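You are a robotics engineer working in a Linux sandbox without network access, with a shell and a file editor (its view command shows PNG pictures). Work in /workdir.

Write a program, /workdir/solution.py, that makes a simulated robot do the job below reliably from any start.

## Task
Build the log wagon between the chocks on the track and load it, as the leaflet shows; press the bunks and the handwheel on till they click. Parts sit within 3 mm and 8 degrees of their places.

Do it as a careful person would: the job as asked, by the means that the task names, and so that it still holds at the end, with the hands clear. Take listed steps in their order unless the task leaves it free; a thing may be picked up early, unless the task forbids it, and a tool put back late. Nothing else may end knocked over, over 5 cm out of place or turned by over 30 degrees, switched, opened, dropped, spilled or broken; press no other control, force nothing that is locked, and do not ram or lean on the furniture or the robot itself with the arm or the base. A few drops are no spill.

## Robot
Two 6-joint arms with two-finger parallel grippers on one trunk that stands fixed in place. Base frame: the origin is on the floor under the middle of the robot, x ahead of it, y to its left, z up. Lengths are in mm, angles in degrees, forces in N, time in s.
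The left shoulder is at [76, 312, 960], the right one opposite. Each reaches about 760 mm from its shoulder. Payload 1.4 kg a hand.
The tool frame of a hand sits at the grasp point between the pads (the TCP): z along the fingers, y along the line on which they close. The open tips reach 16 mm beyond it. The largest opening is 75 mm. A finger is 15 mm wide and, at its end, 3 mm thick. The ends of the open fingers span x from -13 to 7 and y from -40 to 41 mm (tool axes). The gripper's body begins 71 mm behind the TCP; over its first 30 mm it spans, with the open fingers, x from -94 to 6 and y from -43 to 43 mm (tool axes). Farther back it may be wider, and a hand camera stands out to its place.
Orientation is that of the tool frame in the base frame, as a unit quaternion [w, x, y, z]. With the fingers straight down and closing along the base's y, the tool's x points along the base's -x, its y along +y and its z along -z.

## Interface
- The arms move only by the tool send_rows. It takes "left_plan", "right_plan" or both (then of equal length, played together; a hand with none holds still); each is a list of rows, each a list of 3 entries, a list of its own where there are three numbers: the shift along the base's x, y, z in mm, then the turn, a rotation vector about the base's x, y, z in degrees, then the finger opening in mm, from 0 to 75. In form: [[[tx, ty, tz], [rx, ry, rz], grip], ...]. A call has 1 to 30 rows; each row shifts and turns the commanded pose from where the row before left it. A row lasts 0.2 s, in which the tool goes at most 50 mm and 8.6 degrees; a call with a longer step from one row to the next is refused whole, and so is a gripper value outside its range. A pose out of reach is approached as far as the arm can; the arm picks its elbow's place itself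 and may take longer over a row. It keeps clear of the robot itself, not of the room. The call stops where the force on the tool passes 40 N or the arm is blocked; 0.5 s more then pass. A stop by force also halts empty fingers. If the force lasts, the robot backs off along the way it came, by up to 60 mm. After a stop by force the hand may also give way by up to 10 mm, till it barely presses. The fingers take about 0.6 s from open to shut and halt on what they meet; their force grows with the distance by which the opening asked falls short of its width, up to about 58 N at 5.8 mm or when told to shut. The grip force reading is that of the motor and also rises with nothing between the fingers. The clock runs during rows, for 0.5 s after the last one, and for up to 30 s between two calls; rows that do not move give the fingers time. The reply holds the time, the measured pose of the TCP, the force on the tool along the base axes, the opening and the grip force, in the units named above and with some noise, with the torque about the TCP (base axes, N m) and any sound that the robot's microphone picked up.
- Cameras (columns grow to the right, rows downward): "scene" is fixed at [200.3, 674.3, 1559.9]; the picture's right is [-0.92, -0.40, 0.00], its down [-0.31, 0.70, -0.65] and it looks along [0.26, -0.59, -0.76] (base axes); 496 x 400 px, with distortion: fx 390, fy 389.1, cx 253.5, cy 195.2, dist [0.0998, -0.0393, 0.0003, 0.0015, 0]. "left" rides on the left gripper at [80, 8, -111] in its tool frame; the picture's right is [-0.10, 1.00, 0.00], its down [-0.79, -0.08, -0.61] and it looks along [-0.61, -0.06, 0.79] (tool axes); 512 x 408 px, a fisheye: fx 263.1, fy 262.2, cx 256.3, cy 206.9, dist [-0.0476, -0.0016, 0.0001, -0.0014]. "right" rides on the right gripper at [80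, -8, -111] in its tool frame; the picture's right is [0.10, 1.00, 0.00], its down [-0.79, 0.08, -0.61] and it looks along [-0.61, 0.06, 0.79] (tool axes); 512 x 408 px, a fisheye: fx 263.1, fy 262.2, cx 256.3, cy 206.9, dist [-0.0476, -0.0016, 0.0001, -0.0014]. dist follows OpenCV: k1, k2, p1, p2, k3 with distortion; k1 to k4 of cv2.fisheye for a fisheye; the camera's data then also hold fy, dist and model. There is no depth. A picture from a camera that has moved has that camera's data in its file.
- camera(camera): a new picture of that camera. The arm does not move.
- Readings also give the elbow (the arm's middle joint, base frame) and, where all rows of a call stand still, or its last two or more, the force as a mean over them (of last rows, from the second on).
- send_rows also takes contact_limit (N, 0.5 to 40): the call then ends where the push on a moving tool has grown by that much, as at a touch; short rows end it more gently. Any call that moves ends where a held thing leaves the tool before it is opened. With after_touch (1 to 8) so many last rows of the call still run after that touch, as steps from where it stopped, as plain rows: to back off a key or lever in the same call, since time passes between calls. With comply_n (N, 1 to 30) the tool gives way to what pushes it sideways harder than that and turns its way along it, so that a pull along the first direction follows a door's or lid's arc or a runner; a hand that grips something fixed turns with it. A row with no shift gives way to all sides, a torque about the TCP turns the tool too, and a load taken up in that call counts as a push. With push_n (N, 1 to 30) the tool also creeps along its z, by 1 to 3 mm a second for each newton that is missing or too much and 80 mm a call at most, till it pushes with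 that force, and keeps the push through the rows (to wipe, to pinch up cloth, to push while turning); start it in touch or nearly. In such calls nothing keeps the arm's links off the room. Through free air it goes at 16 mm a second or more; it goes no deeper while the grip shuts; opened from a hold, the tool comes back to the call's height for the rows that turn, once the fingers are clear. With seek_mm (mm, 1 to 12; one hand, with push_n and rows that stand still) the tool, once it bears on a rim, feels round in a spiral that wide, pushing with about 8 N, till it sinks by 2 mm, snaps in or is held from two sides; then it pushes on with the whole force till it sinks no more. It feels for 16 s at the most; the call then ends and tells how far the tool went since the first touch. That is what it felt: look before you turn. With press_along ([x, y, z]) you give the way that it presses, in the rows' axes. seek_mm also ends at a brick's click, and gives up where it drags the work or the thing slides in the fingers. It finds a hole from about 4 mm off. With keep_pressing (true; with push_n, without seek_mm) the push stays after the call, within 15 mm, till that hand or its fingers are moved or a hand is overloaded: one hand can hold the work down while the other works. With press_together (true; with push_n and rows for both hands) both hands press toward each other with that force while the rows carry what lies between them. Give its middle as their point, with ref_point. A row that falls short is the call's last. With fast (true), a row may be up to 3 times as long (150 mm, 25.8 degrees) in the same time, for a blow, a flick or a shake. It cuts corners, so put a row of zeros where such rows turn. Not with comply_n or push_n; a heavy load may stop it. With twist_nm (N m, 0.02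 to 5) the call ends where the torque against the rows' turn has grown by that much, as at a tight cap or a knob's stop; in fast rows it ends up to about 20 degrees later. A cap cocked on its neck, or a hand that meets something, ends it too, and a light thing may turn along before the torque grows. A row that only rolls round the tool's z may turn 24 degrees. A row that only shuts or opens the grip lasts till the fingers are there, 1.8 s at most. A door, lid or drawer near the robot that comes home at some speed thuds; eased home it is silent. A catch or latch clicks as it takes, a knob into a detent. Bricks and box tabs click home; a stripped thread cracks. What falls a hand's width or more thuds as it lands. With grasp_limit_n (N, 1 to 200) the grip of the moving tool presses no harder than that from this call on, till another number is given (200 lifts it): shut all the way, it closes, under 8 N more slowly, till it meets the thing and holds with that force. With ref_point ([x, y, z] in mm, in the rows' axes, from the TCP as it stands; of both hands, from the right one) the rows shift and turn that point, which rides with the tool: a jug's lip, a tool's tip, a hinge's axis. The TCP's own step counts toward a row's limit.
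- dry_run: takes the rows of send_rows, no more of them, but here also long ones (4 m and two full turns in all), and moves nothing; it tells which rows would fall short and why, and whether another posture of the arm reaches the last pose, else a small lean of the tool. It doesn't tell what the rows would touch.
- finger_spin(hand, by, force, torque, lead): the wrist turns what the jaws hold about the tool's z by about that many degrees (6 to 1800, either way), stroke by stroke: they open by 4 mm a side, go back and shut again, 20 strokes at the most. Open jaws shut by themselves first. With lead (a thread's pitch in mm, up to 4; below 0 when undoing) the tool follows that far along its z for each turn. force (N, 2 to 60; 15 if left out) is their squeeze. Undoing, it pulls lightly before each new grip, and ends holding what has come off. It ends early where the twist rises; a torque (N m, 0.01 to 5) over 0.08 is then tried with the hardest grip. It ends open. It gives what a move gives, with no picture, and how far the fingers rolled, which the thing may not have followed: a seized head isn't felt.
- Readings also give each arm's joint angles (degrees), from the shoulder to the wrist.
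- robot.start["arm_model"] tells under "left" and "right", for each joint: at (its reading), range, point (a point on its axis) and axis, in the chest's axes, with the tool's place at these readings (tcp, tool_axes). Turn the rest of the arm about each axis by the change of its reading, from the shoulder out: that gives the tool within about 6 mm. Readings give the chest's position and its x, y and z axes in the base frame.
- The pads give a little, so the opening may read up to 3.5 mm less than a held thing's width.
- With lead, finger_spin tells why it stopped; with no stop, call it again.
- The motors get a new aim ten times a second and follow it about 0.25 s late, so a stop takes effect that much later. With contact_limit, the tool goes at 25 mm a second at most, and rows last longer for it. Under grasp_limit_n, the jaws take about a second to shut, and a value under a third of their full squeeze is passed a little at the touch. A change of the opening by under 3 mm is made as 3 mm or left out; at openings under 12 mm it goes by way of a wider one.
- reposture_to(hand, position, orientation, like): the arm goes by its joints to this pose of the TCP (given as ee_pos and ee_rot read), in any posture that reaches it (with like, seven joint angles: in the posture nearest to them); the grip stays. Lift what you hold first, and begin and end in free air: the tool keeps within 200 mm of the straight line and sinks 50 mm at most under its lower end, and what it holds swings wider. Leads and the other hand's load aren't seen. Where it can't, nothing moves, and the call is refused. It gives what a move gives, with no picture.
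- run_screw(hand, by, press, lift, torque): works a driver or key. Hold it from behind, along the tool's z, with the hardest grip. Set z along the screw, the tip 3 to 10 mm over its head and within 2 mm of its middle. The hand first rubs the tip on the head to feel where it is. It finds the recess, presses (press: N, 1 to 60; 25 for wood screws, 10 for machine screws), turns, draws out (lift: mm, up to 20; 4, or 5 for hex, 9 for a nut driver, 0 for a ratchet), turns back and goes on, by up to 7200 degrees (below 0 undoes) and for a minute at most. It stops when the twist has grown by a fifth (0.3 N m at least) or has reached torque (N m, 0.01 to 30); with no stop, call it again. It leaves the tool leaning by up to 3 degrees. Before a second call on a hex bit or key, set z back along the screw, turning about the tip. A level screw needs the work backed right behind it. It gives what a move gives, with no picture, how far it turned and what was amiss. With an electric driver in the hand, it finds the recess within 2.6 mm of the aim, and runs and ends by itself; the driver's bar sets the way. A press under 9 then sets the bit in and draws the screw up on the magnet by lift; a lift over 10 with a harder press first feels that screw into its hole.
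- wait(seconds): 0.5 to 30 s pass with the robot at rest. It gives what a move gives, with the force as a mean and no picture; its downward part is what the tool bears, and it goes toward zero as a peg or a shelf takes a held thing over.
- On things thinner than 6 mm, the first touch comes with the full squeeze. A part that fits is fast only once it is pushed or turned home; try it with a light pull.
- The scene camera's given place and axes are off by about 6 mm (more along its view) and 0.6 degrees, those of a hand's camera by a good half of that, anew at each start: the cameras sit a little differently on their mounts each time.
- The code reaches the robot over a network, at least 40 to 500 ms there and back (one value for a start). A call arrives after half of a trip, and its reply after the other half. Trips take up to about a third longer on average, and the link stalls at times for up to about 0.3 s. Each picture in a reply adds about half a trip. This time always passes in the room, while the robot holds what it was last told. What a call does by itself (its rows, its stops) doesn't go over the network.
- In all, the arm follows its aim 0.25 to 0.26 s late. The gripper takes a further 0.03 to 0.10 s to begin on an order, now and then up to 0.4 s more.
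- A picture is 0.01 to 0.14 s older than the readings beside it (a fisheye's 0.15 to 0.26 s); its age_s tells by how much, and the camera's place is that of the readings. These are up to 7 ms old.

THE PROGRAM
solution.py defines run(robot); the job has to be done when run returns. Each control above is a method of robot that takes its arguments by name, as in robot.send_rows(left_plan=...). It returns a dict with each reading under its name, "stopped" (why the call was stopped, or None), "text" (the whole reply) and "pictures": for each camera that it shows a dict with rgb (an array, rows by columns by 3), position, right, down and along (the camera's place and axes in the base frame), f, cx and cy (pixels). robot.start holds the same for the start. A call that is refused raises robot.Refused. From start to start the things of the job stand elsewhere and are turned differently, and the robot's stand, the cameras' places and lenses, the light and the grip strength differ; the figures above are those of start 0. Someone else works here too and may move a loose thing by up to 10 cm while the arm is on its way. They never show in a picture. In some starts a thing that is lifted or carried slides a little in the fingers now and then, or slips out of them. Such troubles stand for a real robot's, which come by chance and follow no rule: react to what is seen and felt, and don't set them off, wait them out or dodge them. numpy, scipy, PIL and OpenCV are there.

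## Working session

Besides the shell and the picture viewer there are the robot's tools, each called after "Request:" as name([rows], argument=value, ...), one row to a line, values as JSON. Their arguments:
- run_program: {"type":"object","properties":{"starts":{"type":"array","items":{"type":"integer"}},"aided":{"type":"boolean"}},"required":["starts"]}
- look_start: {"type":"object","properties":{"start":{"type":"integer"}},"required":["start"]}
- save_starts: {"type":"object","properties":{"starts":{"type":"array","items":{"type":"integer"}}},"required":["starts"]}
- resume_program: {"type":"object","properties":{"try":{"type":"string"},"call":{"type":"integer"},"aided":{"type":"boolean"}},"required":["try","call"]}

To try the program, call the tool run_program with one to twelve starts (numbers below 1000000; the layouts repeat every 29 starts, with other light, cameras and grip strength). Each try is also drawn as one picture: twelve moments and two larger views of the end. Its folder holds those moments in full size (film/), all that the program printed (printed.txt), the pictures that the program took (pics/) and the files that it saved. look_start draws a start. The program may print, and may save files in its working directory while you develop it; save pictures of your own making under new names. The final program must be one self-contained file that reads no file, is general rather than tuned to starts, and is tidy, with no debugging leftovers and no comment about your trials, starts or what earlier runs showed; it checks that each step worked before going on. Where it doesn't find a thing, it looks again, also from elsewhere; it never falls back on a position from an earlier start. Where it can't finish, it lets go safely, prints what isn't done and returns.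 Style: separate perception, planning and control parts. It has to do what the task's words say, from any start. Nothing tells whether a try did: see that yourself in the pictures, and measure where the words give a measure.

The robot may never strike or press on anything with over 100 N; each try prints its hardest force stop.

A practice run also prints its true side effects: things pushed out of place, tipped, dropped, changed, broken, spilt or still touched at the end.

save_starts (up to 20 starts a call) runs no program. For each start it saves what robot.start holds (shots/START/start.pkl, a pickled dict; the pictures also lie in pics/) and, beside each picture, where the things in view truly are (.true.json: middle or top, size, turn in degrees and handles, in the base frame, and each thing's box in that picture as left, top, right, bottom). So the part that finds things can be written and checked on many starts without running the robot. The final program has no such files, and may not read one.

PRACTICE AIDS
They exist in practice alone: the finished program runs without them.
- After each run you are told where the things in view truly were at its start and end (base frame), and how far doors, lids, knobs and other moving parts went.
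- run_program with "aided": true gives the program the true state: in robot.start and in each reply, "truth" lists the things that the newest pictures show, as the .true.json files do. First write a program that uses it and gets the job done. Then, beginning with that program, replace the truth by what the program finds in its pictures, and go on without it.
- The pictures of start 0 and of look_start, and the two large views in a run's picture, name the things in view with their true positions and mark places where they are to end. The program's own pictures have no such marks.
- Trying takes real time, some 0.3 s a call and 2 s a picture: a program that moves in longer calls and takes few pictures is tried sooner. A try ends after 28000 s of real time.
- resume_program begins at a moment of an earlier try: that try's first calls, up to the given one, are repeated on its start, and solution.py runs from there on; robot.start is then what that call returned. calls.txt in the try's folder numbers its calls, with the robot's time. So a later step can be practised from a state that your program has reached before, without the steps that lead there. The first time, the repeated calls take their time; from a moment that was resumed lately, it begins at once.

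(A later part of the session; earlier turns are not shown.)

```bash
cd /workdir && cat src/20_parts.py src/24_scene.py
```

```text
# ======================================================================================================
# The kit: shapes of the things, and their places on the wagon
# ======================================================================================================

BOARD_Z = 8.0
AXLE_X = 52.0
AXLE_Z = 42.0
SEAT_Z = 9.5
DECK_Z = 41.0
STAFF = (98.0, -26.0)


def both_ways(half):
    return -half, half


def track_shape():
    parts = [box(both_ways(140), both_ways(55), (0, 10.5))]
    parts += [box(28.1 * (k - 4.5) + np.array([-6, 6]), both_ways(46), (9, 14)) for k in range(10)]
    for side in SIDES:
        rail = 24 * side + np.array([-1.4, 1.4])
        parts.append(box(both_ways(140), rail, (13, 26)))
        parts += [box(a * AXLE_X + b * np.array([14.3, 19]), rail, (25, 32)) for a in SIDES for b in SIDES]
    return Shape(union(parts), 5.0)


def frame_shape():
    parts = [box(both_ways(93), both_ways(7), (29.5, DECK_Z)), cylinder((*STAFF, 40), (*STAFF, 70.8), 2.5)]
    for s in SIDES:
        parts += [box(both_ways(93), (30 * s, 38 * s), (29.5, DECK_Z)), box((92.2 * s, 104 * s), both_ways(38), (22.6, DECK_Z)),
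                  box((43 * s, 61 * s), both_ways(31), (29.5, DECK_Z)), box((48.1 * s, 55.9 * s), both_ways(11.9), (40, 49)),
                  box((100 * s, 124 * s), both_ways(10), (18.6, 22)), box((110.2 * s, 117.8 * s), both_ways(3.8), (21, 29))]
        for r in SIDES:
            parts.append(box((41 * s, 63 * s), (30 * r, 37 * r), (SEAT_Z + 3, 30)))
            parts += [box(AXLE_X * s + k * np.array([3.5, 11]), (30 * r, 37 * r), (0, 14)) for k in SIDES]
    return Shape(union(parts), 3.5)


def wheelset_shape():
    parts = [cylinder((0, -38, 0), (0, 38, 0), 3)]
    for s in SIDES:
        parts += [cylinder((0, a * s, 0), (0, b * s, 0), r) for a, b, r in ((20.3, 21.2, 18), (21, 27.6, 16))]
    return Shape(union(parts), 3.0, rings=[((0, 27.9 * s, 0), 13.2, s * EY) for s in SIDES])


def coupler_shape():
    return Shape(union([box((-19.7, -2.8), both_ways(8.85), (0, 9.6)), box((-4, 8), both_ways(3.9), (0.2, 8.2)),
                        box((7.4, 12.4), both_ways(7.65), (0.3, 11.8)), box((12, 19.8), (2.5, 7.65), (0.3, 11.8)),
                        box((16.8, 19.8), (-2.5, 3.5), (0.3, 11.8))]), 1.8)


def handwheel_shape():
    hub = cylinder((0, 0, 0), (0, 0, 10.5), 4.8) + cylinder((0, 0, 11), (0, 0, 13), 3.6)
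    return Shape(hub + cylinder((0, 0, 9.9), (0, 0, 12), 12.5), 2.0, rings=[((0, 0, 12), 10.1, EZ)])


def bunk_shape():
    holes = [((0, 35 * s, 14), 3.15, EZ) for s in SIDES]
    return Shape(box(both_ways(8.9), both_ways(43.9), (0, 14)), 3.0, rings=holes,
                 slot=box(both_ways(4.1), both_ways(12.1), (0, 8)))


def stake_shape():
    return Shape(cylinder((0, 0, 9.2), (0, 0, 60), 3.7) + cylinder((0, 0, 0.3), (0, 0, 10), 2.85), 2.0)


def log_shape():
    return Shape(cylinder((-75, 0, 0), (75, 0, 0), 15), 4.0)


def frame_board_shape():
    return Shape(box(both_ways(90), both_ways(145), (0, BOARD_Z)) + box((39.6, 57.5), (-138, 5), (7, 20)), 6.0)


def stake_holes():
    return [pose((48.4, y, 12)) for y in (-122, -85, -48, -11)]


def log_board_shape():
    return Shape(box(both_ways(110), both_ways(145), (0, BOARD_Z)), 6.0)


def leaflet_shape():
    lean = pose((-97, 0, 0), about(EY, 27.5))
    return Shape(box((0, 150), both_ways(210), (0, 297)).at(lean), 9.0, box((0, 0.8), both_ways(210), (0, 297)).at(lean))


PAD = np.array([0.5, 0.0, 10.5])
Grip = collections.namedtuple("Grip", "pose width cost fitting rough", defaults=[False])
Rest = collections.namedtuple("Rest", "released settled")


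def way_out(tool):
    """The way in which open fingers leave a part: as nearly upward as their pads allow."""
    return unit(EZ - tool[:3, 1] * tool[2, 1])


def tip_depth(lean):
    """How far the fingertips reach below the middle of the pads at a lean."""
    return 5.5 * np.cos(np.radians(lean)) + 6 * np.sin(np.radians(lean))


def grips(width, closing, down, points, leans, both_hands=False, fitting=True, cost=0.0):
    """Ways to hold a part, with the middle of the pads at each point; the first is the best.

    A lean turns the hand about the line on which it closes, its camera going down. Only a fitting grip
    serves to put the part in its place."""
    found = []
    for sign, (rank, point), lean in itertools.product(SIDES if both_hands else (1,), enumerate(points), leans):
        y = sign * np.array(closing, float)
        rot = np.array([np.cross(y, down), y, down]).T @ about(EY, -lean)
        found.append(Grip(pose(point - rot @ PAD, rot), width, cost + 0.25 * rank + ((lean - 10) / 28) ** 2, fitting))
    return found


def turnings(axis, step, flip=None):
    spins = [spun(axis, angle) for angle in range(0, 360, step)]
    return spins if flip is None else spins + [spun(flip, 180) @ spin for spin in spins]


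UPRIGHT = [(EX, 0, 0, 0)]


def topplings(axis):
    """A block stands upright, or is let go at a tilt about an axis and falls onto the nearest side."""
    return UPRIGHT + [(axis, settled + 32 * side, settled, 3) for settled in (0, 90, -90) for side in SIDES]


class Kind:
    """A kind of part: its shape, the turns that leave it the same, how to hold it and lay it, and how deep it goes in.

    A rest is an axis, the angles about it at which the part is let go and settles, and the height that it falls.
    One with a pivot also goes in a little tilted about that line along its x, which lets the arm reach farther."""

    def __init__(self, name, shape, symmetries=(np.eye(4),), ways=(), depth=0.0, centre=(0, 0, 0), axis=None,
                 rests=UPRIGHT, pivot=None):
        self.name, self.shape, self.depth, self.centre, self.axis = name, shape, depth, np.array(centre, float), axis
        self.symmetries, self.grips = np.array(symmetries), list(ways)
        self.tilts = {} if pivot is None else {
            angle: pose(pivot * EZ) @ spun(EX, angle) @ pose(-pivot * EZ) for angle in (-9, -7, -5, -3, 3, 5, 7, 9)}
        self.radius = np.linalg.norm(shape.hull - self.centre, axis=1).max()
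        self.rests = [Rest(self.lying(about(line, released), height), self.lying(about(line, settled)))
                      for line, released, settled, height in rests]

    def lying(self, rot, height=0.0):
        """The pose in which it has its middle over the origin and its lowest point at a height."""
        return pose((*-(rot @ self.centre)[:2], height - (self.shape.hull @ rot[2]).min()), rot)

    def nearest(self, t, goal):
        """Of the poses that look like t, the one that is turned least from the goal."""
        alike = t @ self.symmetries
        best = alike[(alike[:, :3, :3] * goal[:3, :3]).sum((1, 2)).argmax()]
        if self.axis is None:
            return best
        return best @ spun(self.axis, np.degrees(rotvec(best[:3, :3].T @ goal[:3, :3]) @ self.axis))


LEANS = (*range(-40, 40, 10), *range(35, 66, 5))
TRACK = Kind("track", track_shape(), turnings(EZ, 180))
LEAFLET = Kind("leaflet", leaflet_shape(), centre=(-90, 0, 15))
FRAME_BOARD = Kind("frame board", frame_board_shape())
LOG_BOARD = Kind("log board", log_board_shape(), turnings(EZ, 180))
LANDMARKS = (TRACK, FRAME_BOARD, LOG_BOARD, LEAFLET)
WHEELSET = Kind("wheelset", wheelset_shape(), turnings(EY, 10, EZ),
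                grips(6, EX, -EZ, [(0, y, 0) for y in (0, 4, -4, 8, -8)], range(0, 56, 5)), 8, axis=EY)
FRAME = Kind("frame", frame_shape(), ways=grips(14, EY, -EZ, [(x, 0, 35) for x in (0, 14, -14)], LEANS, True),
             depth=14, centre=(0, 0, 35.5), pivot=14)
COUPLER = Kind("coupler", coupler_shape(), depth=7, centre=(0, 0, 6), rests=topplings(EX), pivot=1,
               ways=grips(17.6, EY, -EZ, [(x, 0, z) for z in (7.3, 8.5, 9.7) for x in (-9, -6)], LEANS, True)
               + [grip for lean in range(0, 51, 10) for grip in grips(12.4, EX, -EZ, [(13.6, 1, 9 + tip_depth(lean))], [lean], True, cost=3.0)]
               + grips(39.4, EX, -EZ, [(0, 2.5, z) for z in (7.5, 9.7)], LEANS, True, False, 1.0)
               + grips(39.4, EX, EY, [(0, 0, 5)], LEANS[:8], True, False, 1.0)
               + grips(39.4, EX, -EY, [(0, 3, 5)], LEANS[:8], True, False, 1.0)
               + grips(39.4, EX, EZ, [(0, 2.5, 3)], LEANS[:8], True, False, 1.0))
BUNK = Kind("bunk", bunk_shape(), turnings(EZ, 180), depth=8, centre=(0, 0, 7), rests=topplings(EY),
            ways=grips(18, EX, -EZ, [(0, y, z) for y in (0, 12, -12) for z in (8.5, 10.5)], LEANS)
            + grips(14, EZ, EX, [(x, y, 7) for x in (-5, -2) for y in (0, 22, -22)], LEANS[2:7], True, False, 1.0)
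            + grips(18, EX, EZ, [(0, y, z) for z in (2.5, 5) for y in (0, 22, -22)], LEANS[2:7], False, False, 1.0))
HANDWHEEL = Kind("handwheel", handwheel_shape(), turnings(EZ, 10), depth=7, centre=(0, 0, 6.5), axis=EZ,
                 rests=UPRIGHT + [(EX, tilt, 52, height) for tilt, height in ((60, 3), (72, 3), (84, 3), (88, 14))],
                 ways=grips(25.5, EY, -EZ, [(0, 0, 9.5), (0, 0, 11)], LEANS)
                 + grips(9.6, EY, EZ, [(0, 0, 1.5), (0, 0, 0)], LEANS[:3] + LEANS[-7:], False, False, 1.0))
STAKE = Kind("stake", stake_shape(), turnings(EZ, 10), depth=9, centre=(0, 0, 30), axis=EZ, rests=[(EX, 90, 90, 0)],
             ways=grips(7.8, EY, -EZ, [(0, 0, 46), (0, 0, 53)], LEANS)
             + grips(7.8, EY, -EZ, [(-4.6, 0, 44)], range(55, 91, 5))
             + grips(7.8, EY, -EZ, [(4.6, 0, 44)], range(-55, -29, 5), cost=3.0)
             + grips(7.8, EY, EX, [(-4.4, 0, 34)], LEANS[2:9], True, False, 1.0))
LOG = Kind("log", log_shape(), turnings(EX, 10, EZ),
           grips(30, EY, -EZ, [(x, 0, z) for x in (0, 14, -14) for z in (0.5, 2.5)], range(-30, 51, 10)), 10, axis=EX)


class Thing:
    """A thing in the room. One that sits on another goes along with it."""

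    def __init__(self, kind, t, carrier=None):
        self.kind, self.carrier, self.doubted = kind, carrier, False
        self.pose = t

    @property
    def pose(self):
        return self.own if self.carrier is None else self.carrier.pose @ self.own

    @pose.setter
    def pose(self, t):
        self.own = t if self.carrier is None else inverse(self.carrier.pose) @ t

    @property
    def centre(self):
        return apply(self.pose, self.kind.centre)

    @property
    def solids(self):
        return self.kind.shape.body.at(self.pose)

    def mount_on(self, carrier):
        t = self.pose
        self.carrier = carrier
        self.pose = t

    def rides_on(self, other):
        return self is other or isinstance(self.carrier, Thing) and self.carrier.rides_on(other)


class Place:
    """Where a part belongs, on the part in the place below. Its way there is straight down, or slants at first."""

    def __init__(self, name, kind, below, own, slant=(0, 0, 0), entry=20.0):
        self.name, self.kind, self.below, self.own, self.part = name, kind, below, own, None
        self.slant, self.entry = np.array(slant, float), kind.depth + entry
        self.snaps, self.clicked = kind in (BUNK, HANDWHEEL), False

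    def over(self, height=0.0):
        aside = self.slant * np.clip(height - self.kind.depth, 0, 22)
        return self.below.part.pose @ pose(height * EZ + aside) @ self.own

    def miss(self, part):
        """How far a part is from the place: a shift in the place's axes, and an angle."""
        t = self.kind.nearest(inverse(self.over()) @ part.pose, np.eye(4))
        return t[:3, 3], gap(t, np.eye(4))[1]

    def holds(self, part):
        """Whether a part is in the place; one that snaps in may still have to be pressed home."""
        shift, angle = self.miss(part)
        shift[2] -= np.clip(shift[2], 0, self.snaps * (self.kind.depth - 4.5))
        return np.linalg.norm(shift) < 3.1 and angle < 10

    @property
    def filled(self):
        return self.part is not None and (self.clicked or self.holds(self.part))

    @property
    def done(self):
        return self.clicked if self.snaps else self.filled


def place_of(landmark):
    place = Place(landmark.kind.name, landmark.kind, None, landmark.pose)
    place.part = landmark
    return place


def rack_places(board):
    return [Place("borrowed stake", STAKE, place_of(board), hole) for hole in stake_holes()]


def wagon_places(track):
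    """The places of the leaflet's steps, in their order; x runs along the track to the right, y away from the robot."""
    ground, ends = place_of(track), {"left": -1, "right": 1}
    wheelsets = [Place(f"{end} wheelset", WHEELSET, ground, pose((s * AXLE_X, 0, AXLE_Z))) for end, s in ends.items()]
    frame = Place("frame", FRAME, ground, pose((0, 0, AXLE_Z - SEAT_Z)))
    couplers = [Place(f"{end} coupler", COUPLER, frame, flat_pose(s * 125.5, 0, 22, 90 - 90 * s), (0.25 * s, 0, 0))
                for end, s in ends.items()]
    bunks = [Place(f"{end} bunk", BUNK, frame, pose((s * AXLE_X, 0, DECK_Z))) for end, s in ends.items()]
    handwheel = Place("handwheel", HANDWHEEL, frame, pose((*STAFF, 64)))
    stakes = [Place(f"{row} stake of the {bunk.name}", STAKE, bunk, pose((0, 35 * s, 4.3)))
              for row, s in (("far", 1), ("near", -1)) for bunk in bunks[::-1]]
    logs = [Place(f"{row} log", LOG, frame, pose((0, 15.4 * s, 70)), (0, -0.35 * s, 0), 48) for row, s in (("far", 1), ("near", -1))]
    logs.append(Place("top log", LOG, frame, pose((0, 0, 95.7))))
    return [*wheelsets, frame, *couplers, *bunks, handwheel, *stakes, *logs]
# ======================================================================================================
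# Perception: what is known of the room
# ======================================================================================================

FIXED = (0.15, 0.15, 0.15, 0.05, 0.05, 0.05)
RESTING = (3, 3, 0.7, 1.5, 1.5, 6)
SEATED = (1.0, 1.0, 0.5, 0.5, 0.5, 1.0)
GRASPED = (0.8, 0.8, 0.4, 1.5, 1.0, 3)
IN_HAND = (0.25, 0.4, 0.7, 1.0, 0.8, 1.0)
SLID = (1.5, 0.5, 5, 2, 10, 2)
LET_GO = (2.5, 2.5, 2, 4, 4, 5)
PUSHED = (5, 5, 0.7, 1.5, 1.5, 14)


def staying(first, prior):
    """A merit for fits that slightly favours those near a first pose."""
    return lambda fit: fit.support - min(0.002 * difference(fit.pose, first) @ prior @ difference(fit.pose, first), 0.05)


class Scene:
    """The things, the latest views of them, and the parts of the room that the arms keep out of."""

    def __init__(self):
        self.things, self.views, self.origin = [], collections.deque(maxlen=16), None
        self.mat, self.headroom, self.wall = np.zeros((0, 3)), 108.0, -440.0

    @property
    def room(self):
        """The table with some headroom above it, the wall to its right, and all that may hold a leaflet not yet found."""
        room = box((150, 1500), (-1200, 1200), (600, MAT_Z + self.headroom)) + box((-500, 1500), (-1500, self.wall), (0, 1800))
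        return room if self.of(LEAFLET) else room + box((570, 1500), (-300, 330), (600, 1050))

    def of(self, *kinds):
        return [thing for thing in self.things if thing.kind in kinds]

    def solids(self, *but):
        """The solids of all things but these and what rides on them."""
        return union(thing.solids for thing in self.things if not any(thing.rides_on(other) for other in but))

    def screens(self, thing):
        return union(other.solids for other in self.things if other is not thing).near(thing.centre, 240)

    def shows(self, thing, views):
        """Whether one of the views shows a fair part of a thing."""
        return any(len(visible_lines(thing.kind.shape, thing.pose, view, self.screens(thing))[0]) > 15 for view in views)

    def bare_mat(self, xs, ys):
        """A grid of spots about the track's middle, and which of them the views show as bare mat."""
        x, y = self.of(TRACK)[0].pose[:2, 3]
        grid = np.stack(np.meshgrid(x + xs, y + ys, [MAT_Z]), -1)[:, :, 0]
        return grid, evidence(list(self.views), grid.reshape(-1, 3), "mat")[0].reshape(grid.shape[:2]) > 0.3

    def map_wall(self):
        """The wall stands just beyond where the mat is last seen."""
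        grid, bare = self.bare_mat(np.arange(-220, 200, 10), np.arange(-900, -300, 5))
        self.wall = grid[bare.mean(1) > 0.15, 0, 1].min(initial=self.wall + 12) - 12

    def map_mat(self):
        """Notes the spots before the track round which the views show bare mat."""
        grid, bare = self.bare_mat(np.arange(-300, -50, 10), np.arange(-220, 221, 10))
        self.mat = grid[ndimage.distance_transform_edt(np.pad(ndimage.binary_closing(bare), 1))[1:-1, 1:-1] >= 4]

    def free_spots(self, part, count=7):
        """Some spots of bare mat, well apart from all things but this one."""
        room = self.solids(part).distance(self.mat)
        spots = self.mat[room > min(0.6 * room.max(initial=0), 0.5 * part.kind.radius + 35)]
        return [spots.mean(0)[:2], *thinned(spots, count - 1)[:, :2]] if len(spots) else []

    def adjust(self, priors, views):
        """Fits the things and the views together, with the help of the landmarks that the views show."""
        landmarks = [thing for thing in self.of(*LANDMARKS)
                     if min(thing.solids.distance(np.array([view.pose[:3, 3] for view in views]))) < 260]
        priors = {thing: spread_prior(FIXED) for thing in landmarks} | priors
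        return adjust(priors, views, {thing: self.screens(thing) for thing in priors}) if priors else {}

    def follow(self, thing, views, spread, expected=()):
        """The best fit of a thing near where it was, and the prior that holds it there.

        Where it may be expected, it is taken to be unless that fits worse."""
        if spread is IN_HAND:
            return self.follow_held(thing, views)
        prior, screens, first = spread_prior(spread), self.screens(thing), thing.pose
        loose = np.array(spread) * [1, 1, 1, *[np.pi / 180] * 3] * (np.array(spread) >= [2, 2, 2, 4, 4, 4])
        guesses = [first, *slides(thing.kind, first, (0.1, 0.2, 0.35) if thing.kind is LOG and loose.any() else ())]
        guesses += [nudged(first, size * step) for step in np.diag(loose) if step.any() for size in (-2.5, -1, 1, 2.5)]
        fit = best_fit(thing.kind.shape, guesses, views, prior, screens, staying(first, prior), first)
        if len(expected) and (loose.any() or fit.support < 0.75):
            other = best_fit(thing.kind.shape, expected, views, spread_prior(SEATED), screens, lambda fit: fit.support)
            if other.support > fit.support - 0.08 * loose.any():
                return other, spread_prior(SEATED)
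        return fit, prior

    def follow_held(self, thing, views):
        """As follow. A thing is taken to keep its place in the fingers unless it fits clearly better slid or swung."""
        tool, first, screens = thing.carrier.tool, thing.pose, self.screens(thing)
        closing, up, pad = tool[:3, 1], way_out(tool), pose(apply(tool, PAD))
        grip = pose(pad[:3, 3] - first[:3, 3], np.array([np.cross(closing, up), closing, up]).T)
        firm, loose = spread_prior(IN_HAND, grip), spread_prior(SLID, grip)
        kept = fit_shape(thing.kind.shape, first, views, firm, screens=screens)
        if kept.support > 0.8:
            return kept, firm
        swung = [pad @ spun(closing, angle) @ inverse(pad) @ first for angle in (0, -5, 5, -12, 12, -25, 25)]
        guesses = [shifted(t, -drop * up) for t in swung for drop in (0, 4, 9)]
        guesses += [shifted(first, grip[:3, :3] @ step) for step in ((-3, 0, 0), (3, 0, 0), (0, 0, 3), (0, 0, 7))]
        slid = best_fit(thing.kind.shape, guesses, views, loose, screens, staying(first, loose), first)
        return (slid, firm) if slid.support > kept.support + 0.07 else (kept, firm)
```

```bash
cd /workdir && cat /tmp/main.py; cat dev/dbg.py; cat dev/mk.sh; ls runs | tail -20; df -h . | tail -1
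```

```text
def run(robot):
    DBG.robot=robot; w=restore(robot,'../048_start24/cp_0478.pkl'); w.link.reading=robot.start; save_lens(robot)
    hand=w.left; arm=hand.arm; K=hand.kinematics; data=[]
    C=np.array([0.14,0.14,0.14,4.5,4.5,4.5])+np.array([0.06,0.05,0.05,0.4,0.5,0.5])
    for point,leans,rolls,yaws in (((620,548,742),(40,),(0,),(0,)),((620,548,742),(35,),(50,),(20,)),((620,470,750),(35,),(50,),(25,))):
        t=first_roomy(touches(arm,np.array(point,float),yaws,leans,rolls),w.scene.room+w.scene.solids(),[4*EZ,12*EZ],0.5)
        say('REP',t is not None and arm.solve(t.tool))
        if t is None: continue
        hand.set_opening(0,200); w.go(hand,arm.solve(shifted(t.tool,18*EZ))); w.look([hand]); hand.line(shifted(t.tool,6*EZ),3); w.look([hand])
        hand.glide(t.tip,apply(t.tool,t.tip),1.3); a0=hand.aim.copy(); q0=hand.motors
        tool,pts,ax=K.chain(q0); lever=np.cross(ax,apply(tool,t.tip)-pts)/1000
        def rep(tag):
            r=w.link.reading; v=w.snap(hand); w.scene.adjust({},[v]); true=v.pose@inverse(v.mount)
            d=dict(tag=tag,aim=hand.aim.copy(),q=hand.motors,F=hand.force,T=np.array(r['left_torque']),true=true,cal=hand.tool,tip=t.tip); data.append(d)
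            say('REP',tag,'F',d['F'],'T',d['T'],'aim-q',hand.aim-hand.motors,'q-q0',hand.motors-q0,'true tip',apply(true,t.tip),'%.2f'%v.share)
        rep('touch')
        try:
            for f in (4,8,12,16,20,24,20,16,12,8,4,0):
                a=a0-C*f*lever[:,2]; hand.move(hand.rows([(a+hand.aim)/2,a])+hand.still()); hand.aim=a; rep('f%d'%f)
        except Trouble as e: say('REP',e)
        hand.rise(25)
    pickle.dump(data,open('ident.pkl','wb'))
# ---- development harness ----
import pickle, time, os, re, traceback
np.set_printoptions(precision=2, suppress=True, linewidth=200)
cv2.setNumThreads(1)
class DBG:
    n=0; f=None; truth={}; t0=time.process_time(); shot=0; robot=None
def say(*a):
    if DBG.f is None: DBG.f=open('log.txt','w')
    print('[%d %.0fs]'%(DBG.n,time.process_time()-DBG.t0),*a,file=DBG.f,flush=True)
_call=Link.call
def call(self,name,**a):
    DBG.n+=1
    r=_call(self,name,**a)
    if r.get('truth'): DBG.last_truth=r['truth']
    for t in r.get('truth',[]): DBG.truth[(t['name'],tuple(t['centre']))]=t
    txt=r['text']; extra=[l for l in txt.split('\n') if not re.match(r'(time_s|left_|right_|chest|$)',l)]
    if name!='camera' and (r.get('stopped') or len(extra)>DBG.__dict__.get('quiet',1)): say('   >>',name,{k:v for k,v in a.items() if 'plan' not in k},r.get('stopped'),' / '.join(extra)[:400])
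    return r
Link.call=call
def dd(a,b):
    d=difference(a,b); d[3:]=np.degrees(d[3:]); return d
def overlay(v,things,scene,centre,name,half=80,sc=3):
    u=np.round(v.project(centre)).astype(int); u=np.clip(u,half-20,[511-half+20,407-half+20])
    im=cv2.warpAffine(v.rgb[:,:,::-1],np.array([[-sc,0,sc*(u[0]+half)],[0,-sc,sc*(u[1]+half)]],float),(2*half*sc,2*half*sc),flags=cv2.INTER_CUBIC)
    im=(255*(im/255.)**0.7).astype(np.uint8)
    for t,col in zip(things,[(0,0,255),(255,255,0),(0,255,255),(255,0,255)]*3):
        for q in (u+half-visible_lines(t.kind.shape,t.pose,v,scene.screens(t))[1])*sc: cv2.circle(im,tuple(np.round(q*16).astype(int)),14,col,-1,cv2.LINE_AA,4)
    cv2.putText(im,name,(5,18),0,0.55,(0,255,255),2); os.makedirs('o',exist_ok=True); cv2.imwrite('o/'+name+'.jpg',im,[1,88])
_look=Worker.look
def look(self,hands,spreads=None,expected=None):
    before={t:t.pose for t in spreads or {}}; own={t:t.own for t in before}; tools=[h.tool for h in hands]
    missing=_look(self,hands,spreads,expected); views=list(self.scene.views)[-len(hands):]
    for k,(h,v,t) in enumerate(zip(hands,views,tools)):
        name='%03d'%v.n
        say('  look',name,h.side,'share %.2f'%v.share,'innov',dd(h.tool,t),'doubt %.2f'%v.doubt(h.tool[:3,3]))
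        if spreads: overlay(v,list(spreads),self.scene,list(spreads)[0].centre,name)
        if DBG.__dict__.get('keep',True):
            os.makedirs('w',exist_ok=True)
            pickle.dump(dict(rgb=v.rgb,side=h.side,pose=v.pose,cov=v.covariance,share=v.share,mount=v.mount,opening=v.fingers.opening,screens=(v.screens.poses,v.screens.halves,v.screens.round),things=[(t.kind.name,t.pose,t is h.held) for t in self.scene.things]),open('w/'+name+'.pkl','wb'))
    for t in before:
        f=self.fits.get(t)
        say('     ',t.kind.name,'MISSING' if t in missing else 'HIDDEN' if f is None else ' '.join('%.2f/%d'%e for e in f.each),'own moved',dd(t.own,own[t]),'at',t.pose[:3,3])
    return missing
Worker.look=look
class _P(pickle.Pickler):
    def persistent_id(s,o):
        if isinstance(o,Kind): return ('kind',o.name)
        if isinstance(o,type) and globals().get(o.__name__) is o: return ('class',o.__name__)
        if o is DBG.robot: return ('robot','')
class _U(pickle.Unpickler):
    def persistent_load(s,p):
        if p[0]=='kind': return [k for k in globals().values() if isinstance(k,Kind) and k.name==p[1]][0]
        return globals()[p[1]] if p[0]=='class' else DBG.robot
def checkpoint(w,name):
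    views=w.scene.views; w.scene.views=collections.deque(maxlen=views.maxlen); reading=w.link.reading; w.link.reading={k:v for k,v in reading.items() if k!='pictures'}
    with open('cp_%s.pkl'%name,'wb') as f: _P(f).dump((w,DBG.n,DBG.truth))
    w.scene.views=views; w.link.reading=reading; say('== checkpoint',name,'call',DBG.n)
def restore(robot,path):
    DBG.robot=robot; w,DBG.n,DBG.truth=_U(open(path,'rb')).load(); return w
def save_lens(robot):
    if 'left' in robot.start.get('pictures',{}): pickle.dump(robot.start['pictures'],open('lens.pkl','wb'))

_restore=restore
def restore(robot,path):
    w=_restore(robot,path)
    for h in w.hands:
        if not hasattr(h,'wander'): h.wander=np.zeros(6); h.last_joints=h.motors
    return w
_plan=Job.plan
def plan(self,place):
    t0=time.process_time(); r=_plan(self,place)
    if r is None: say('PLAN',place.name,'NONE','%.1fs'%(time.process_time()-t0)); return r
    part,tr=r; say('PLAN',place.name,part.centre,tr.arm.side,'cost %.1f'%tr.cost,'take',tr.take.tool[:3,2],'%.0f'%tr.take.opening,'put',tr.put.tool[:3,2],'%.0f'%tr.put.opening,'stage',tr.stage and tr.stage.settled[:3,3],'%.1fs'%(time.process_time()-t0)); return r
Job.plan=plan
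def traced(cls,name,show):
    f=getattr(cls,name)
    def g(self,*a,**k):
        r=f(self,*a,**k); say('  ',name,*show(self,r,*a)); return r
    setattr(cls,name,g)
def _miss(f): m=f.place.miss(f.part); return m[0],'%.1f'%m[1]
traced(Fitting,'align',lambda s,r,*a:_miss(s)); traced(Fitting,'lower',lambda s,r,*a:(a[0],*_miss(s),s.hand.force))
traced(Fitting,'run',lambda s,r,*a:('RESULT',s.place.name,*_miss(s)))
traced(Hand,'ease',lambda s,r,*a:(s.side,s.force,s.tool[:3,3])); traced(Worker,'rake',lambda s,r,*a:('RAKED',a[1].centre,'r %.0f'%np.linalg.norm((a[1].centre-a[0].arm.base)[:2]))); traced(Worker,'let_go',lambda s,r,*a:(a[0].force,))
traced(Hand,'press',lambda s,r,*a:(s.side,a,s.link.clicks,s.force)); traced(Worker,'take',lambda s,r,*a:('opening',a[0].opening))
Builder=Job
_refine=refine
def refine(kind,t,views,others):
    t0=time.process_time(); f=_refine(kind,t,views,others)
    if f.support>LOOKS[kind].least-0.15: say('     refine',kind.name,apply(f.pose,kind.centre),'s%.2f p%.2f'%(f.support,paint_score(kind,f.pose,views)),'up %.2f'%f.pose[2,2],len(views),'%.1fs'%(time.process_time()-t0))
    return f
_find=find
def find(kind,views,low,high,count,others,hints=(),margin=0.):
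    r=_find(kind,views,low,high,count,others,hints,margin); say('FIND',kind.name,count,len(views),'views ->',[apply(t,kind.centre) for t in r[0]],len(r[1]))
    if getattr(DBG,'keepfind',True) and DBG.f is not None:
        os.makedirs('f',exist_ok=True); pickle.dump(dict(kind=kind.name,views=[getattr(v,'n',None) for v in views],low=low,high=high,count=count,others=(others.poses,others.halves,others.round),hints=hints,found=r[0]),open('f/%03d_%s.pkl'%(DBG.n,kind.name.replace(' ','')),'wb'))
    return r
_snap=Worker.snap
def snap(self,hand):
    v=_snap(self,hand); v.n=DBG.n; return v
Worker.snap=snap

import builtins
def print(*a,**k):
    if 'file' in k: return builtins.print(*a,**k)
    say('PRINT',*a); DBG.troubles=DBG.__dict__.get('troubles',0)+1
    if str(a[0]).startswith(('Not done','The wagon','CRASH','calls')): builtins.print(*[str(x)[:60] for x in a])
_work_on=Job.work_on
def work_on(self,place):
    if DBG.n>2000 or DBG.__dict__.get('troubles',0)>11: raise RuntimeError('dev cap')
    checkpoint(self,'%04d'%DBG.n); return _work_on(self,place)
Job.work_on=work_on
_glide=Hand.glide
def glide(self,point,goal,*a):
    n=DBG.n; r=_glide(self,point,goal,*a); say('     glide',self.side,'left %.1f'%r,'off',(apply(self.tool,point)-goal)[:2],'F',self.force,DBG.n-n,'calls'); return r
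Hand.glide=glide
for _n in ('search','put_away','withdraw','review','set_down'): traced(Job,_n,lambda s,r,*a:(r if not isinstance(r,np.ndarray) else r[:3,3],))
_run=run
def run(robot):
    DBG.robot=robot; save_lens(robot)
    try: _run(robot)
    except Exception: say(traceback.format_exc()); print('CRASH',traceback.format_exc()[-400:])
    print('calls',DBG.n,'cpu %.0f'%(time.process_time()-DBG.t0))
traced(Snapping,'run',lambda s,r,*a:('SNAPPED',s.place.name,*_miss(s)))
_restore2=restore
def restore(robot,path):
    w=_restore2(robot,path)
    for p in w.places: p.snaps=p.kind in (BUNK,HANDWHEEL)
    return w
_restore3=restore
def restore(robot,path):
    w=_restore3(robot,path)
    if not hasattr(w,'bound_for'): w.bound_for=w.rack=None
    return w
_plan_stroke=plan_stroke
def plan_stroke(arm,part,held,*a):
    t0=time.process_time(); s=_plan_stroke(arm,part,held,*a)
    if s is None: say('PLAN stroke NONE')
    else: tool=s.first@inverse(held); say('PLAN stroke',part.kind.name,part.centre,'r %.0f'%np.linalg.norm((part.centre-arm.base)[:2]),'yaw %.0f'%yaw_of(part.pose),'shift',s.shift[:2],'up',s.first[:3,2],'q',arm.solve(tool).round(),'%.1fs'%(time.process_time()-t0))
    return s
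#!/bin/bash
cd /workdir; python - "$@" <<'P'
import glob,sys
parts=[open(f).read().strip('\n') for f in sorted(glob.glob('src/*.py'))+sys.argv[1:]]
open('solution.py','w').write('\n\n\n'.join(parts)+'\n')
P
python -m py_compile solution.py && wc -l solution.py
040_start2
040_start24
040_start26
040_start3
040_start4
040_start5
040_start6
040_start9
041_start24
042_start24
043_start24
044_start24
045_start2
045_start24
046_start24
047_start24
048_start24
049_start24
050_start24
051_start24
/dev/vda        252G   12G   70G  15% /
```

```bash
cd /workdir && for r in runs/040_start* runs/039_start*; do echo "== $r"; grep -E "RESULT .*bunk " -B22 $r/log.txt | grep -E "lower|press|>>|RESULT .*bunk " | grep -v "stake of" | cut -c1-230 | head -14; done 2>/dev/null | head -120
```

```text
== runs/040_start0
== runs/040_start1
[411 107s]    lower 4 [-0.18  0.14  3.88] 1.4 [-3.5  2.7  0.1]
[412 107s]    >> send_rows {'push_n': 25, 'press_along': [0, 0, -1], 'seek_mm': 3} None left joints allow a turn about the tool's z of: [150.0, -90.0] / the left tool went since the first touch: [-0.6, 0.2, -0.4]
[412 107s]    press left (25,) 0 [-0.5  2.1  6. ]
[413 107s]    >> send_rows {'push_n': 30, 'press_along': [0, 0, -1]} None left joints allow a turn about the tool's z of: [150.0, -90.0] / heard: snap
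[413 107s]    press left (30,) 1 [-10.3   4.5  30.5]
[418 108s]    run RESULT left bunk [-0.39  0.09  0.24] 0.7
[455 124s]    lower 4 [-0.06 -0.44  3.64] 0.9 [1.2 1.2 1.1]
[456 124s]    >> send_rows {'push_n': 25, 'press_along': [0, 0, -1], 'seek_mm': 3} None right joints allow a turn about the tool's z of: [80.0, -100.0] / the right tool went since the first touch: [0.2, 0.1, -0.3]
[456 124s]    press right (25,) 1 [ 1.5  2.4 11.7]
[457 124s]    >> send_rows {'push_n': 30, 'press_along': [0, 0, -1]} None right joints allow a turn about the tool's z of: [80.0, -90.0] / heard: snap
[457 124s]    press right (30,) 2 [-4.8 -1.1 28.1]
[462 125s]    run RESULT right bunk [0.17 0.12 0.43] 0.9
[574 141s]    lower 5 [0.28 0.26 2.26] 1.3 [ 5.1 -4.8 -0.3]
[580 142s]    lower 0 [-0.08  0.29  0.27] 0.3 [ 6.1 -5.1  0.5]
== runs/040_start10
== runs/040_start13
[421 113s]    lower 4 [-0.21 -0.43  1.87] 1.2 [-0.1  0.7 -1.5]
[422 113s]    >> send_rows {'push_n': 25, 'press_along': [0, 0, -1], 'seek_mm': 3} stopped in row 3 (left hand): it sank and bears again, or is held from two sides; the commanded pose is now the measured one left joints allow a tu
[422 113s]    press left (25,) 1 [-4.4  1.   3.5]
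[427 114s]    run RESULT left bunk [-0.01 -0.09  0.26] 0.3
[465 119s]    lower 4 [0.68 0.77 7.  ] 0.8 [3.7 4.  5.1]
[466 119s]    >> send_rows {'push_n': 25, 'press_along': [0, 0, -1], 'seek_mm': 3} stopped in row 3 (right hand): it sank and bears again, or is held from two sides; the commanded pose is now the measured one right joints allow a 
[466 119s]    press right (25,) 1 [-4.4 -3.   5.2]
[467 119s]    >> send_rows {'push_n': 30, 'press_along': [0, 0, -1]} None right joints allow a turn about the tool's z of: [80.0, -150.0] / heard: snap
[467 119s]    press right (30,) 2 [-14.5  -5.8  28.9]
[472 120s]    run RESULT right bunk [ 0.31 -0.14  0.44] 0.6
[624 156s]    lower 5 [0.02 0.53 1.63] 2.5 [ 0.9 -0.1  0.8]
[627 157s]    lower 0 [-0.01  0.36  1.66] 1.6 [-1.3  0.9 -0.4]
[772 175s]    lower 5 [0.58 0.31 2.49] 2.1 [ 3.8 -1.5  0.5]
[778 176s]    lower 0 [-0.01  0.24 -1.17] 2.1 [0.8 0.1 1.7]
== runs/040_start2
[426 106s]    lower 4 [-0.31  0.24  4.08] 0.3 [-0.9  0.7  0.9]
[427 106s]    >> send_rows {'push_n': 25, 'press_along': [0, 0, -1], 'seek_mm': 3} None left joints allow a turn about the tool's z of: [130.0, -110.0] / the left tool went since the first touch: [0.0, 0.3, 0.0]
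[427 106s]    press left (25,) 0 [-3.2 -0.3  9.7]
[428 106s]    >> send_rows {'push_n': 30, 'press_along': [0, 0, -1]} None left joints allow a turn about the tool's z of: [130.0, -110.0] / heard: snap
[428 106s]    press left (30,) 1 [-1.4  0.3 29.9]
[433 107s]    run RESULT left bunk [-0.01 -0.06  0.37] 0.3
[494 114s]    lower 4 [-0.2   0.24  3.87] 2.0 [-0.4  0.4  1.7]
[495 114s]    >> send_rows {'push_n': 25, 'press_along': [0, 0, -1], 'seek_mm': 3} stopped in row 3 (left hand): it sank and bears again, or is held from two sides; the commanded pose is now the measured one left joints allow a tu
[495 114s]    press left (25,) 2 [ 1.6 -0.4  5. ]
[500 116s]    run RESULT right bunk [-0.06 -0.02  0.25] 0.1
== runs/040_start24
== runs/040_start26
[402 88s]    lower 4 [-0.41  0.09  7.01] 1.4 [2.1 3.8 5.4]
[403 88s]    >> send_rows {'push_n': 25, 'press_along': [0, 0, -1], 'seek_mm': 3} stopped in row 3 (right hand): it sank and bears again, or is held from two sides; the commanded pose is now the measured one right joints allow a t
[403 88s]    press right (25,) 1 [2.2 3.3 7.6]
[408 89s]    run RESULT left bunk [ 0.18 -0.06  0.45] 0.5
== runs/040_start3
== runs/040_start4
[393 90s]    lower 4 [-0.17  0.07  4.  ] 0.9 [-0.8  0.1  1.4]
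[394 90s]    >> send_rows {'push_n': 25, 'press_along': [0, 0, -1], 'seek_mm': 3} None left joints allow a turn about the tool's z of: [90.0, -100.0] / the left tool went since the first touch: [0.1, 0.4, 0.1]
[394 90s]    press left (25,) 0 [-1.9  0.9  8.3]
[395 90s]    >> send_rows {'push_n': 30, 'press_along': [0, 0, -1]} None left joints allow a turn about the tool's z of: [60.0, -100.0] / heard: snap
[395 90s]    press left (30,) 1 [ 2.3  0.1 31. ]
[400 91s]    run RESULT left bunk [-0.08 -0.    0.21] 0.3
[461 98s]    lower 4 [ 0.3  -0.26  3.37] 0.2 [ 5.4  6.1 -1.2]
[462 98s]    >> send_rows {'push_n': 25, 'press_along': [0, 0, -1], 'seek_mm': 3} stopped in row 3 (right hand): it sank and bears again, or is held from two sides; the commanded pose is now the measured one right joints allow a t
[462 98s]    press right (25,) 2 [0.  0.2 8.1]
[467 99s]    run RESULT right bunk [ 0.18 -0.07  0.35] 0.3
[603 120s]    lower 5 [-0.18 -0.11  5.24] 0.9 [-0.9  0.3  1.2]
[610 121s]    lower 0 [-0.23  0.03  0.86] 1.0 [-0.2 -0.7  1.3]
[654 127s]    lower 5 [-0.09 -0.2   4.09] 0.7 [-2.2  0.4  1.6]
[661 128s]    lower 0 [-0.3  -0.02 -0.56] 0.8 [-0.3  1.5  1.2]
== runs/040_start5
[437 126s]    lower 4 [-0.18 -0.27  4.43] 0.3 [-4.7  1.3  0.1]
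[438 126s]    >> send_rows {'push_n': 25, 'press_along': [0, 0, -1], 'seek_mm': 3} stopped in row 3 (left hand): it sank and bears again, or is held from two sides; the commanded pose is now the measured one left joints allow a tu
[438 126s]    press left (25,) 1 [ 4.4 -1.6  5.9]
[443 127s]    run RESULT left bunk [-0.08 -0.1   0.25] 0.3
[494 133s]    lower 4 [0.38 0.09 7.89] 0.5 [2.3 2.3 6.8]
[495 133s]    >> send_rows {'push_n': 25, 'press_along': [0, 0, -1], 'seek_mm': 3} stopped in row 3 (right hand): it sank and bears again, or is held from two sides; the commanded pose is now the measured one right joints allow a 
[495 133s]    press right (25,) 2 [-4.6 -2.4  4.2]
[500 134s]    run RESULT right bunk [ 0.26 -0.29  0.57] 0.4
[1060 236s]    lower 5 [-0.18  0.61  1.87] 3.8 [ 6.5 -4.1  1.2]
[1066 237s]    lower 0 [ 0.21 -0.58  1.6 ] 2.4 [ 3.3 -2.1  0. ]
[1113 245s]    lower 5 [ 0.27 -0.56  6.95] 4.3 [-2.9  2.2  5.2]
[1120 246s]    lower 0 [ 3.18 -0.06  2.78] 14.9 [-2.9  1.4 10.7]
[1219 260s]    lower 5 [ 0.99 -1.43  5.57] 1.1 [ 0.5 -1.   0.2]
[1227 261s]    lower 0 [-0.11  0.35 -0.31] 1.0 [ 1.3 -0.5  0.8]
== runs/040_start6
[401 106s]    lower 4 [0.09 0.29 4.7 ] 0.5 [0.5 0.4 1.8]
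[402 106s]    >> send_rows {'push_n': 25, 'press_along': [0, 0, -1], 'seek_mm': 3} stopped in row 3 (left hand): it sank and bears again, or is held from two sides; the commanded pose is now the measured one left joints allow a tu
[402 106s]    press left (25,) 1 [-2.8 -0.2  7.8]
[407 107s]    run RESULT left bunk [-0.04  0.02  0.31] 0.3
[494 116s]    >> send_rows {} None left joints allow a turn about the tool's z of: [140.0, -100.0] / stops so far: 4, the hardest at 40 N
[495 116s]    >> send_rows {} None left joints allow a turn about the tool's z of: [140.0, -100.0] / stops so far: 4, the hardest at 40 N
[496 116s]    >> send_rows {} None left joints allow a turn about the tool's z of: [140.0, -100.0] / stops so far: 4, the hardest at 40 N
[498 117s]    lower 4 [-0.14 -0.05  2.73] 0.4 [ 1.3 -0.4  1.3]
[499 117s]    >> send_rows {'push_n': 25, 'press_along': [0, 0, -1], 'seek_mm': 3} None left joints allow a turn about the tool's z of: [140.0, -100.0] / the left tool went since the first touch: [0.2, 0.0, -0.1] / stops so far: 4
[499 117s]    press left (25,) 1 [-0.2 -0.5 13.2]
[500 117s]    >> send_rows {'push_n': 30, 'press_along': [0, 0, -1]} None left joints allow a turn about the tool's z of: [140.0, -100.0] / heard: snap / stops so far: 4, the hardest at 40 N
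[500 117s]    press left (30,) 2 [-5.8  1.1 29.3]
[501 117s]    >> send_rows {'push_n': 1.5, 'press_along': [0, 0, -1]} None left joints allow a turn about the tool's z of: [140.0, -100.0] / stops so far: 4, the hardest at 40 N
[502 117s]    >> send_rows {'grasp_limit_n': 200} None left joints allow a turn about the tool's z of: [140.0, -100.0] / stops so far: 4, the hardest at 40 N
== runs/040_start9
[405 96s]    lower 4 [0.13 0.13 3.39] 0.6 [ 2.9  3.4 -0.4]
[406 96s]    >> send_rows {'push_n': 25, 'press_along': [0, 0, -1], 'seek_mm': 3} None right joints allow a turn about the tool's z of: [70.0, -160.0] / the right tool went since the first touch: [0.2, 0.4, -0.6]
[406 96s]    press right (25,) 0 [-4.4 -5.7  7.6]
[407 96s]    >> send_rows {'push_n': 30, 'press_along': [0, 0, -1]} None right joints allow a turn about the tool's z of: [70.0, -160.0] / heard: snap
[407 96s]    press right (30,) 1 [-9.  -4.3 28.2]
[412 97s]    run RESULT left bunk [0.11 0.45 0.15] 0.3
[449 102s]    lower 4 [0.32 0.02 3.97] 0.3 [-2.5 -1.8 -0.7]
[450 102s]    >> send_rows {'push_n': 25, 'press_along': [0, 0, -1], 'seek_mm': 3} None right joints allow a turn about the tool's z of: [80.0, -60.0] / the right tool went since the first touch: [0.3, 0.3, -0.3]
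[450 102s]    press right (25,) 1 [ 1.4  3.  12.4]
[451 102s]    >> send_rows {'push_n': 30, 'press_along': [0, 0, -1]} None right joints allow a turn about the tool's z of: [80.0, -50.0] / heard: snap
[451 102s]    press right (30,) 2 [-5.3 -0.8 28.8]
[456 103s]    run RESULT right bunk [ 0.12 -0.04  0.33] 0.4
[604 122s]    lower 5 [0.63 0.54 1.83] 1.8 [ 1.5 -1.1  0.7]
[610 123s]    lower 0 [-0.18 -0.52 -0.33] 1.5 [-0.8  0.7  1.2]
== runs/039_start*
```

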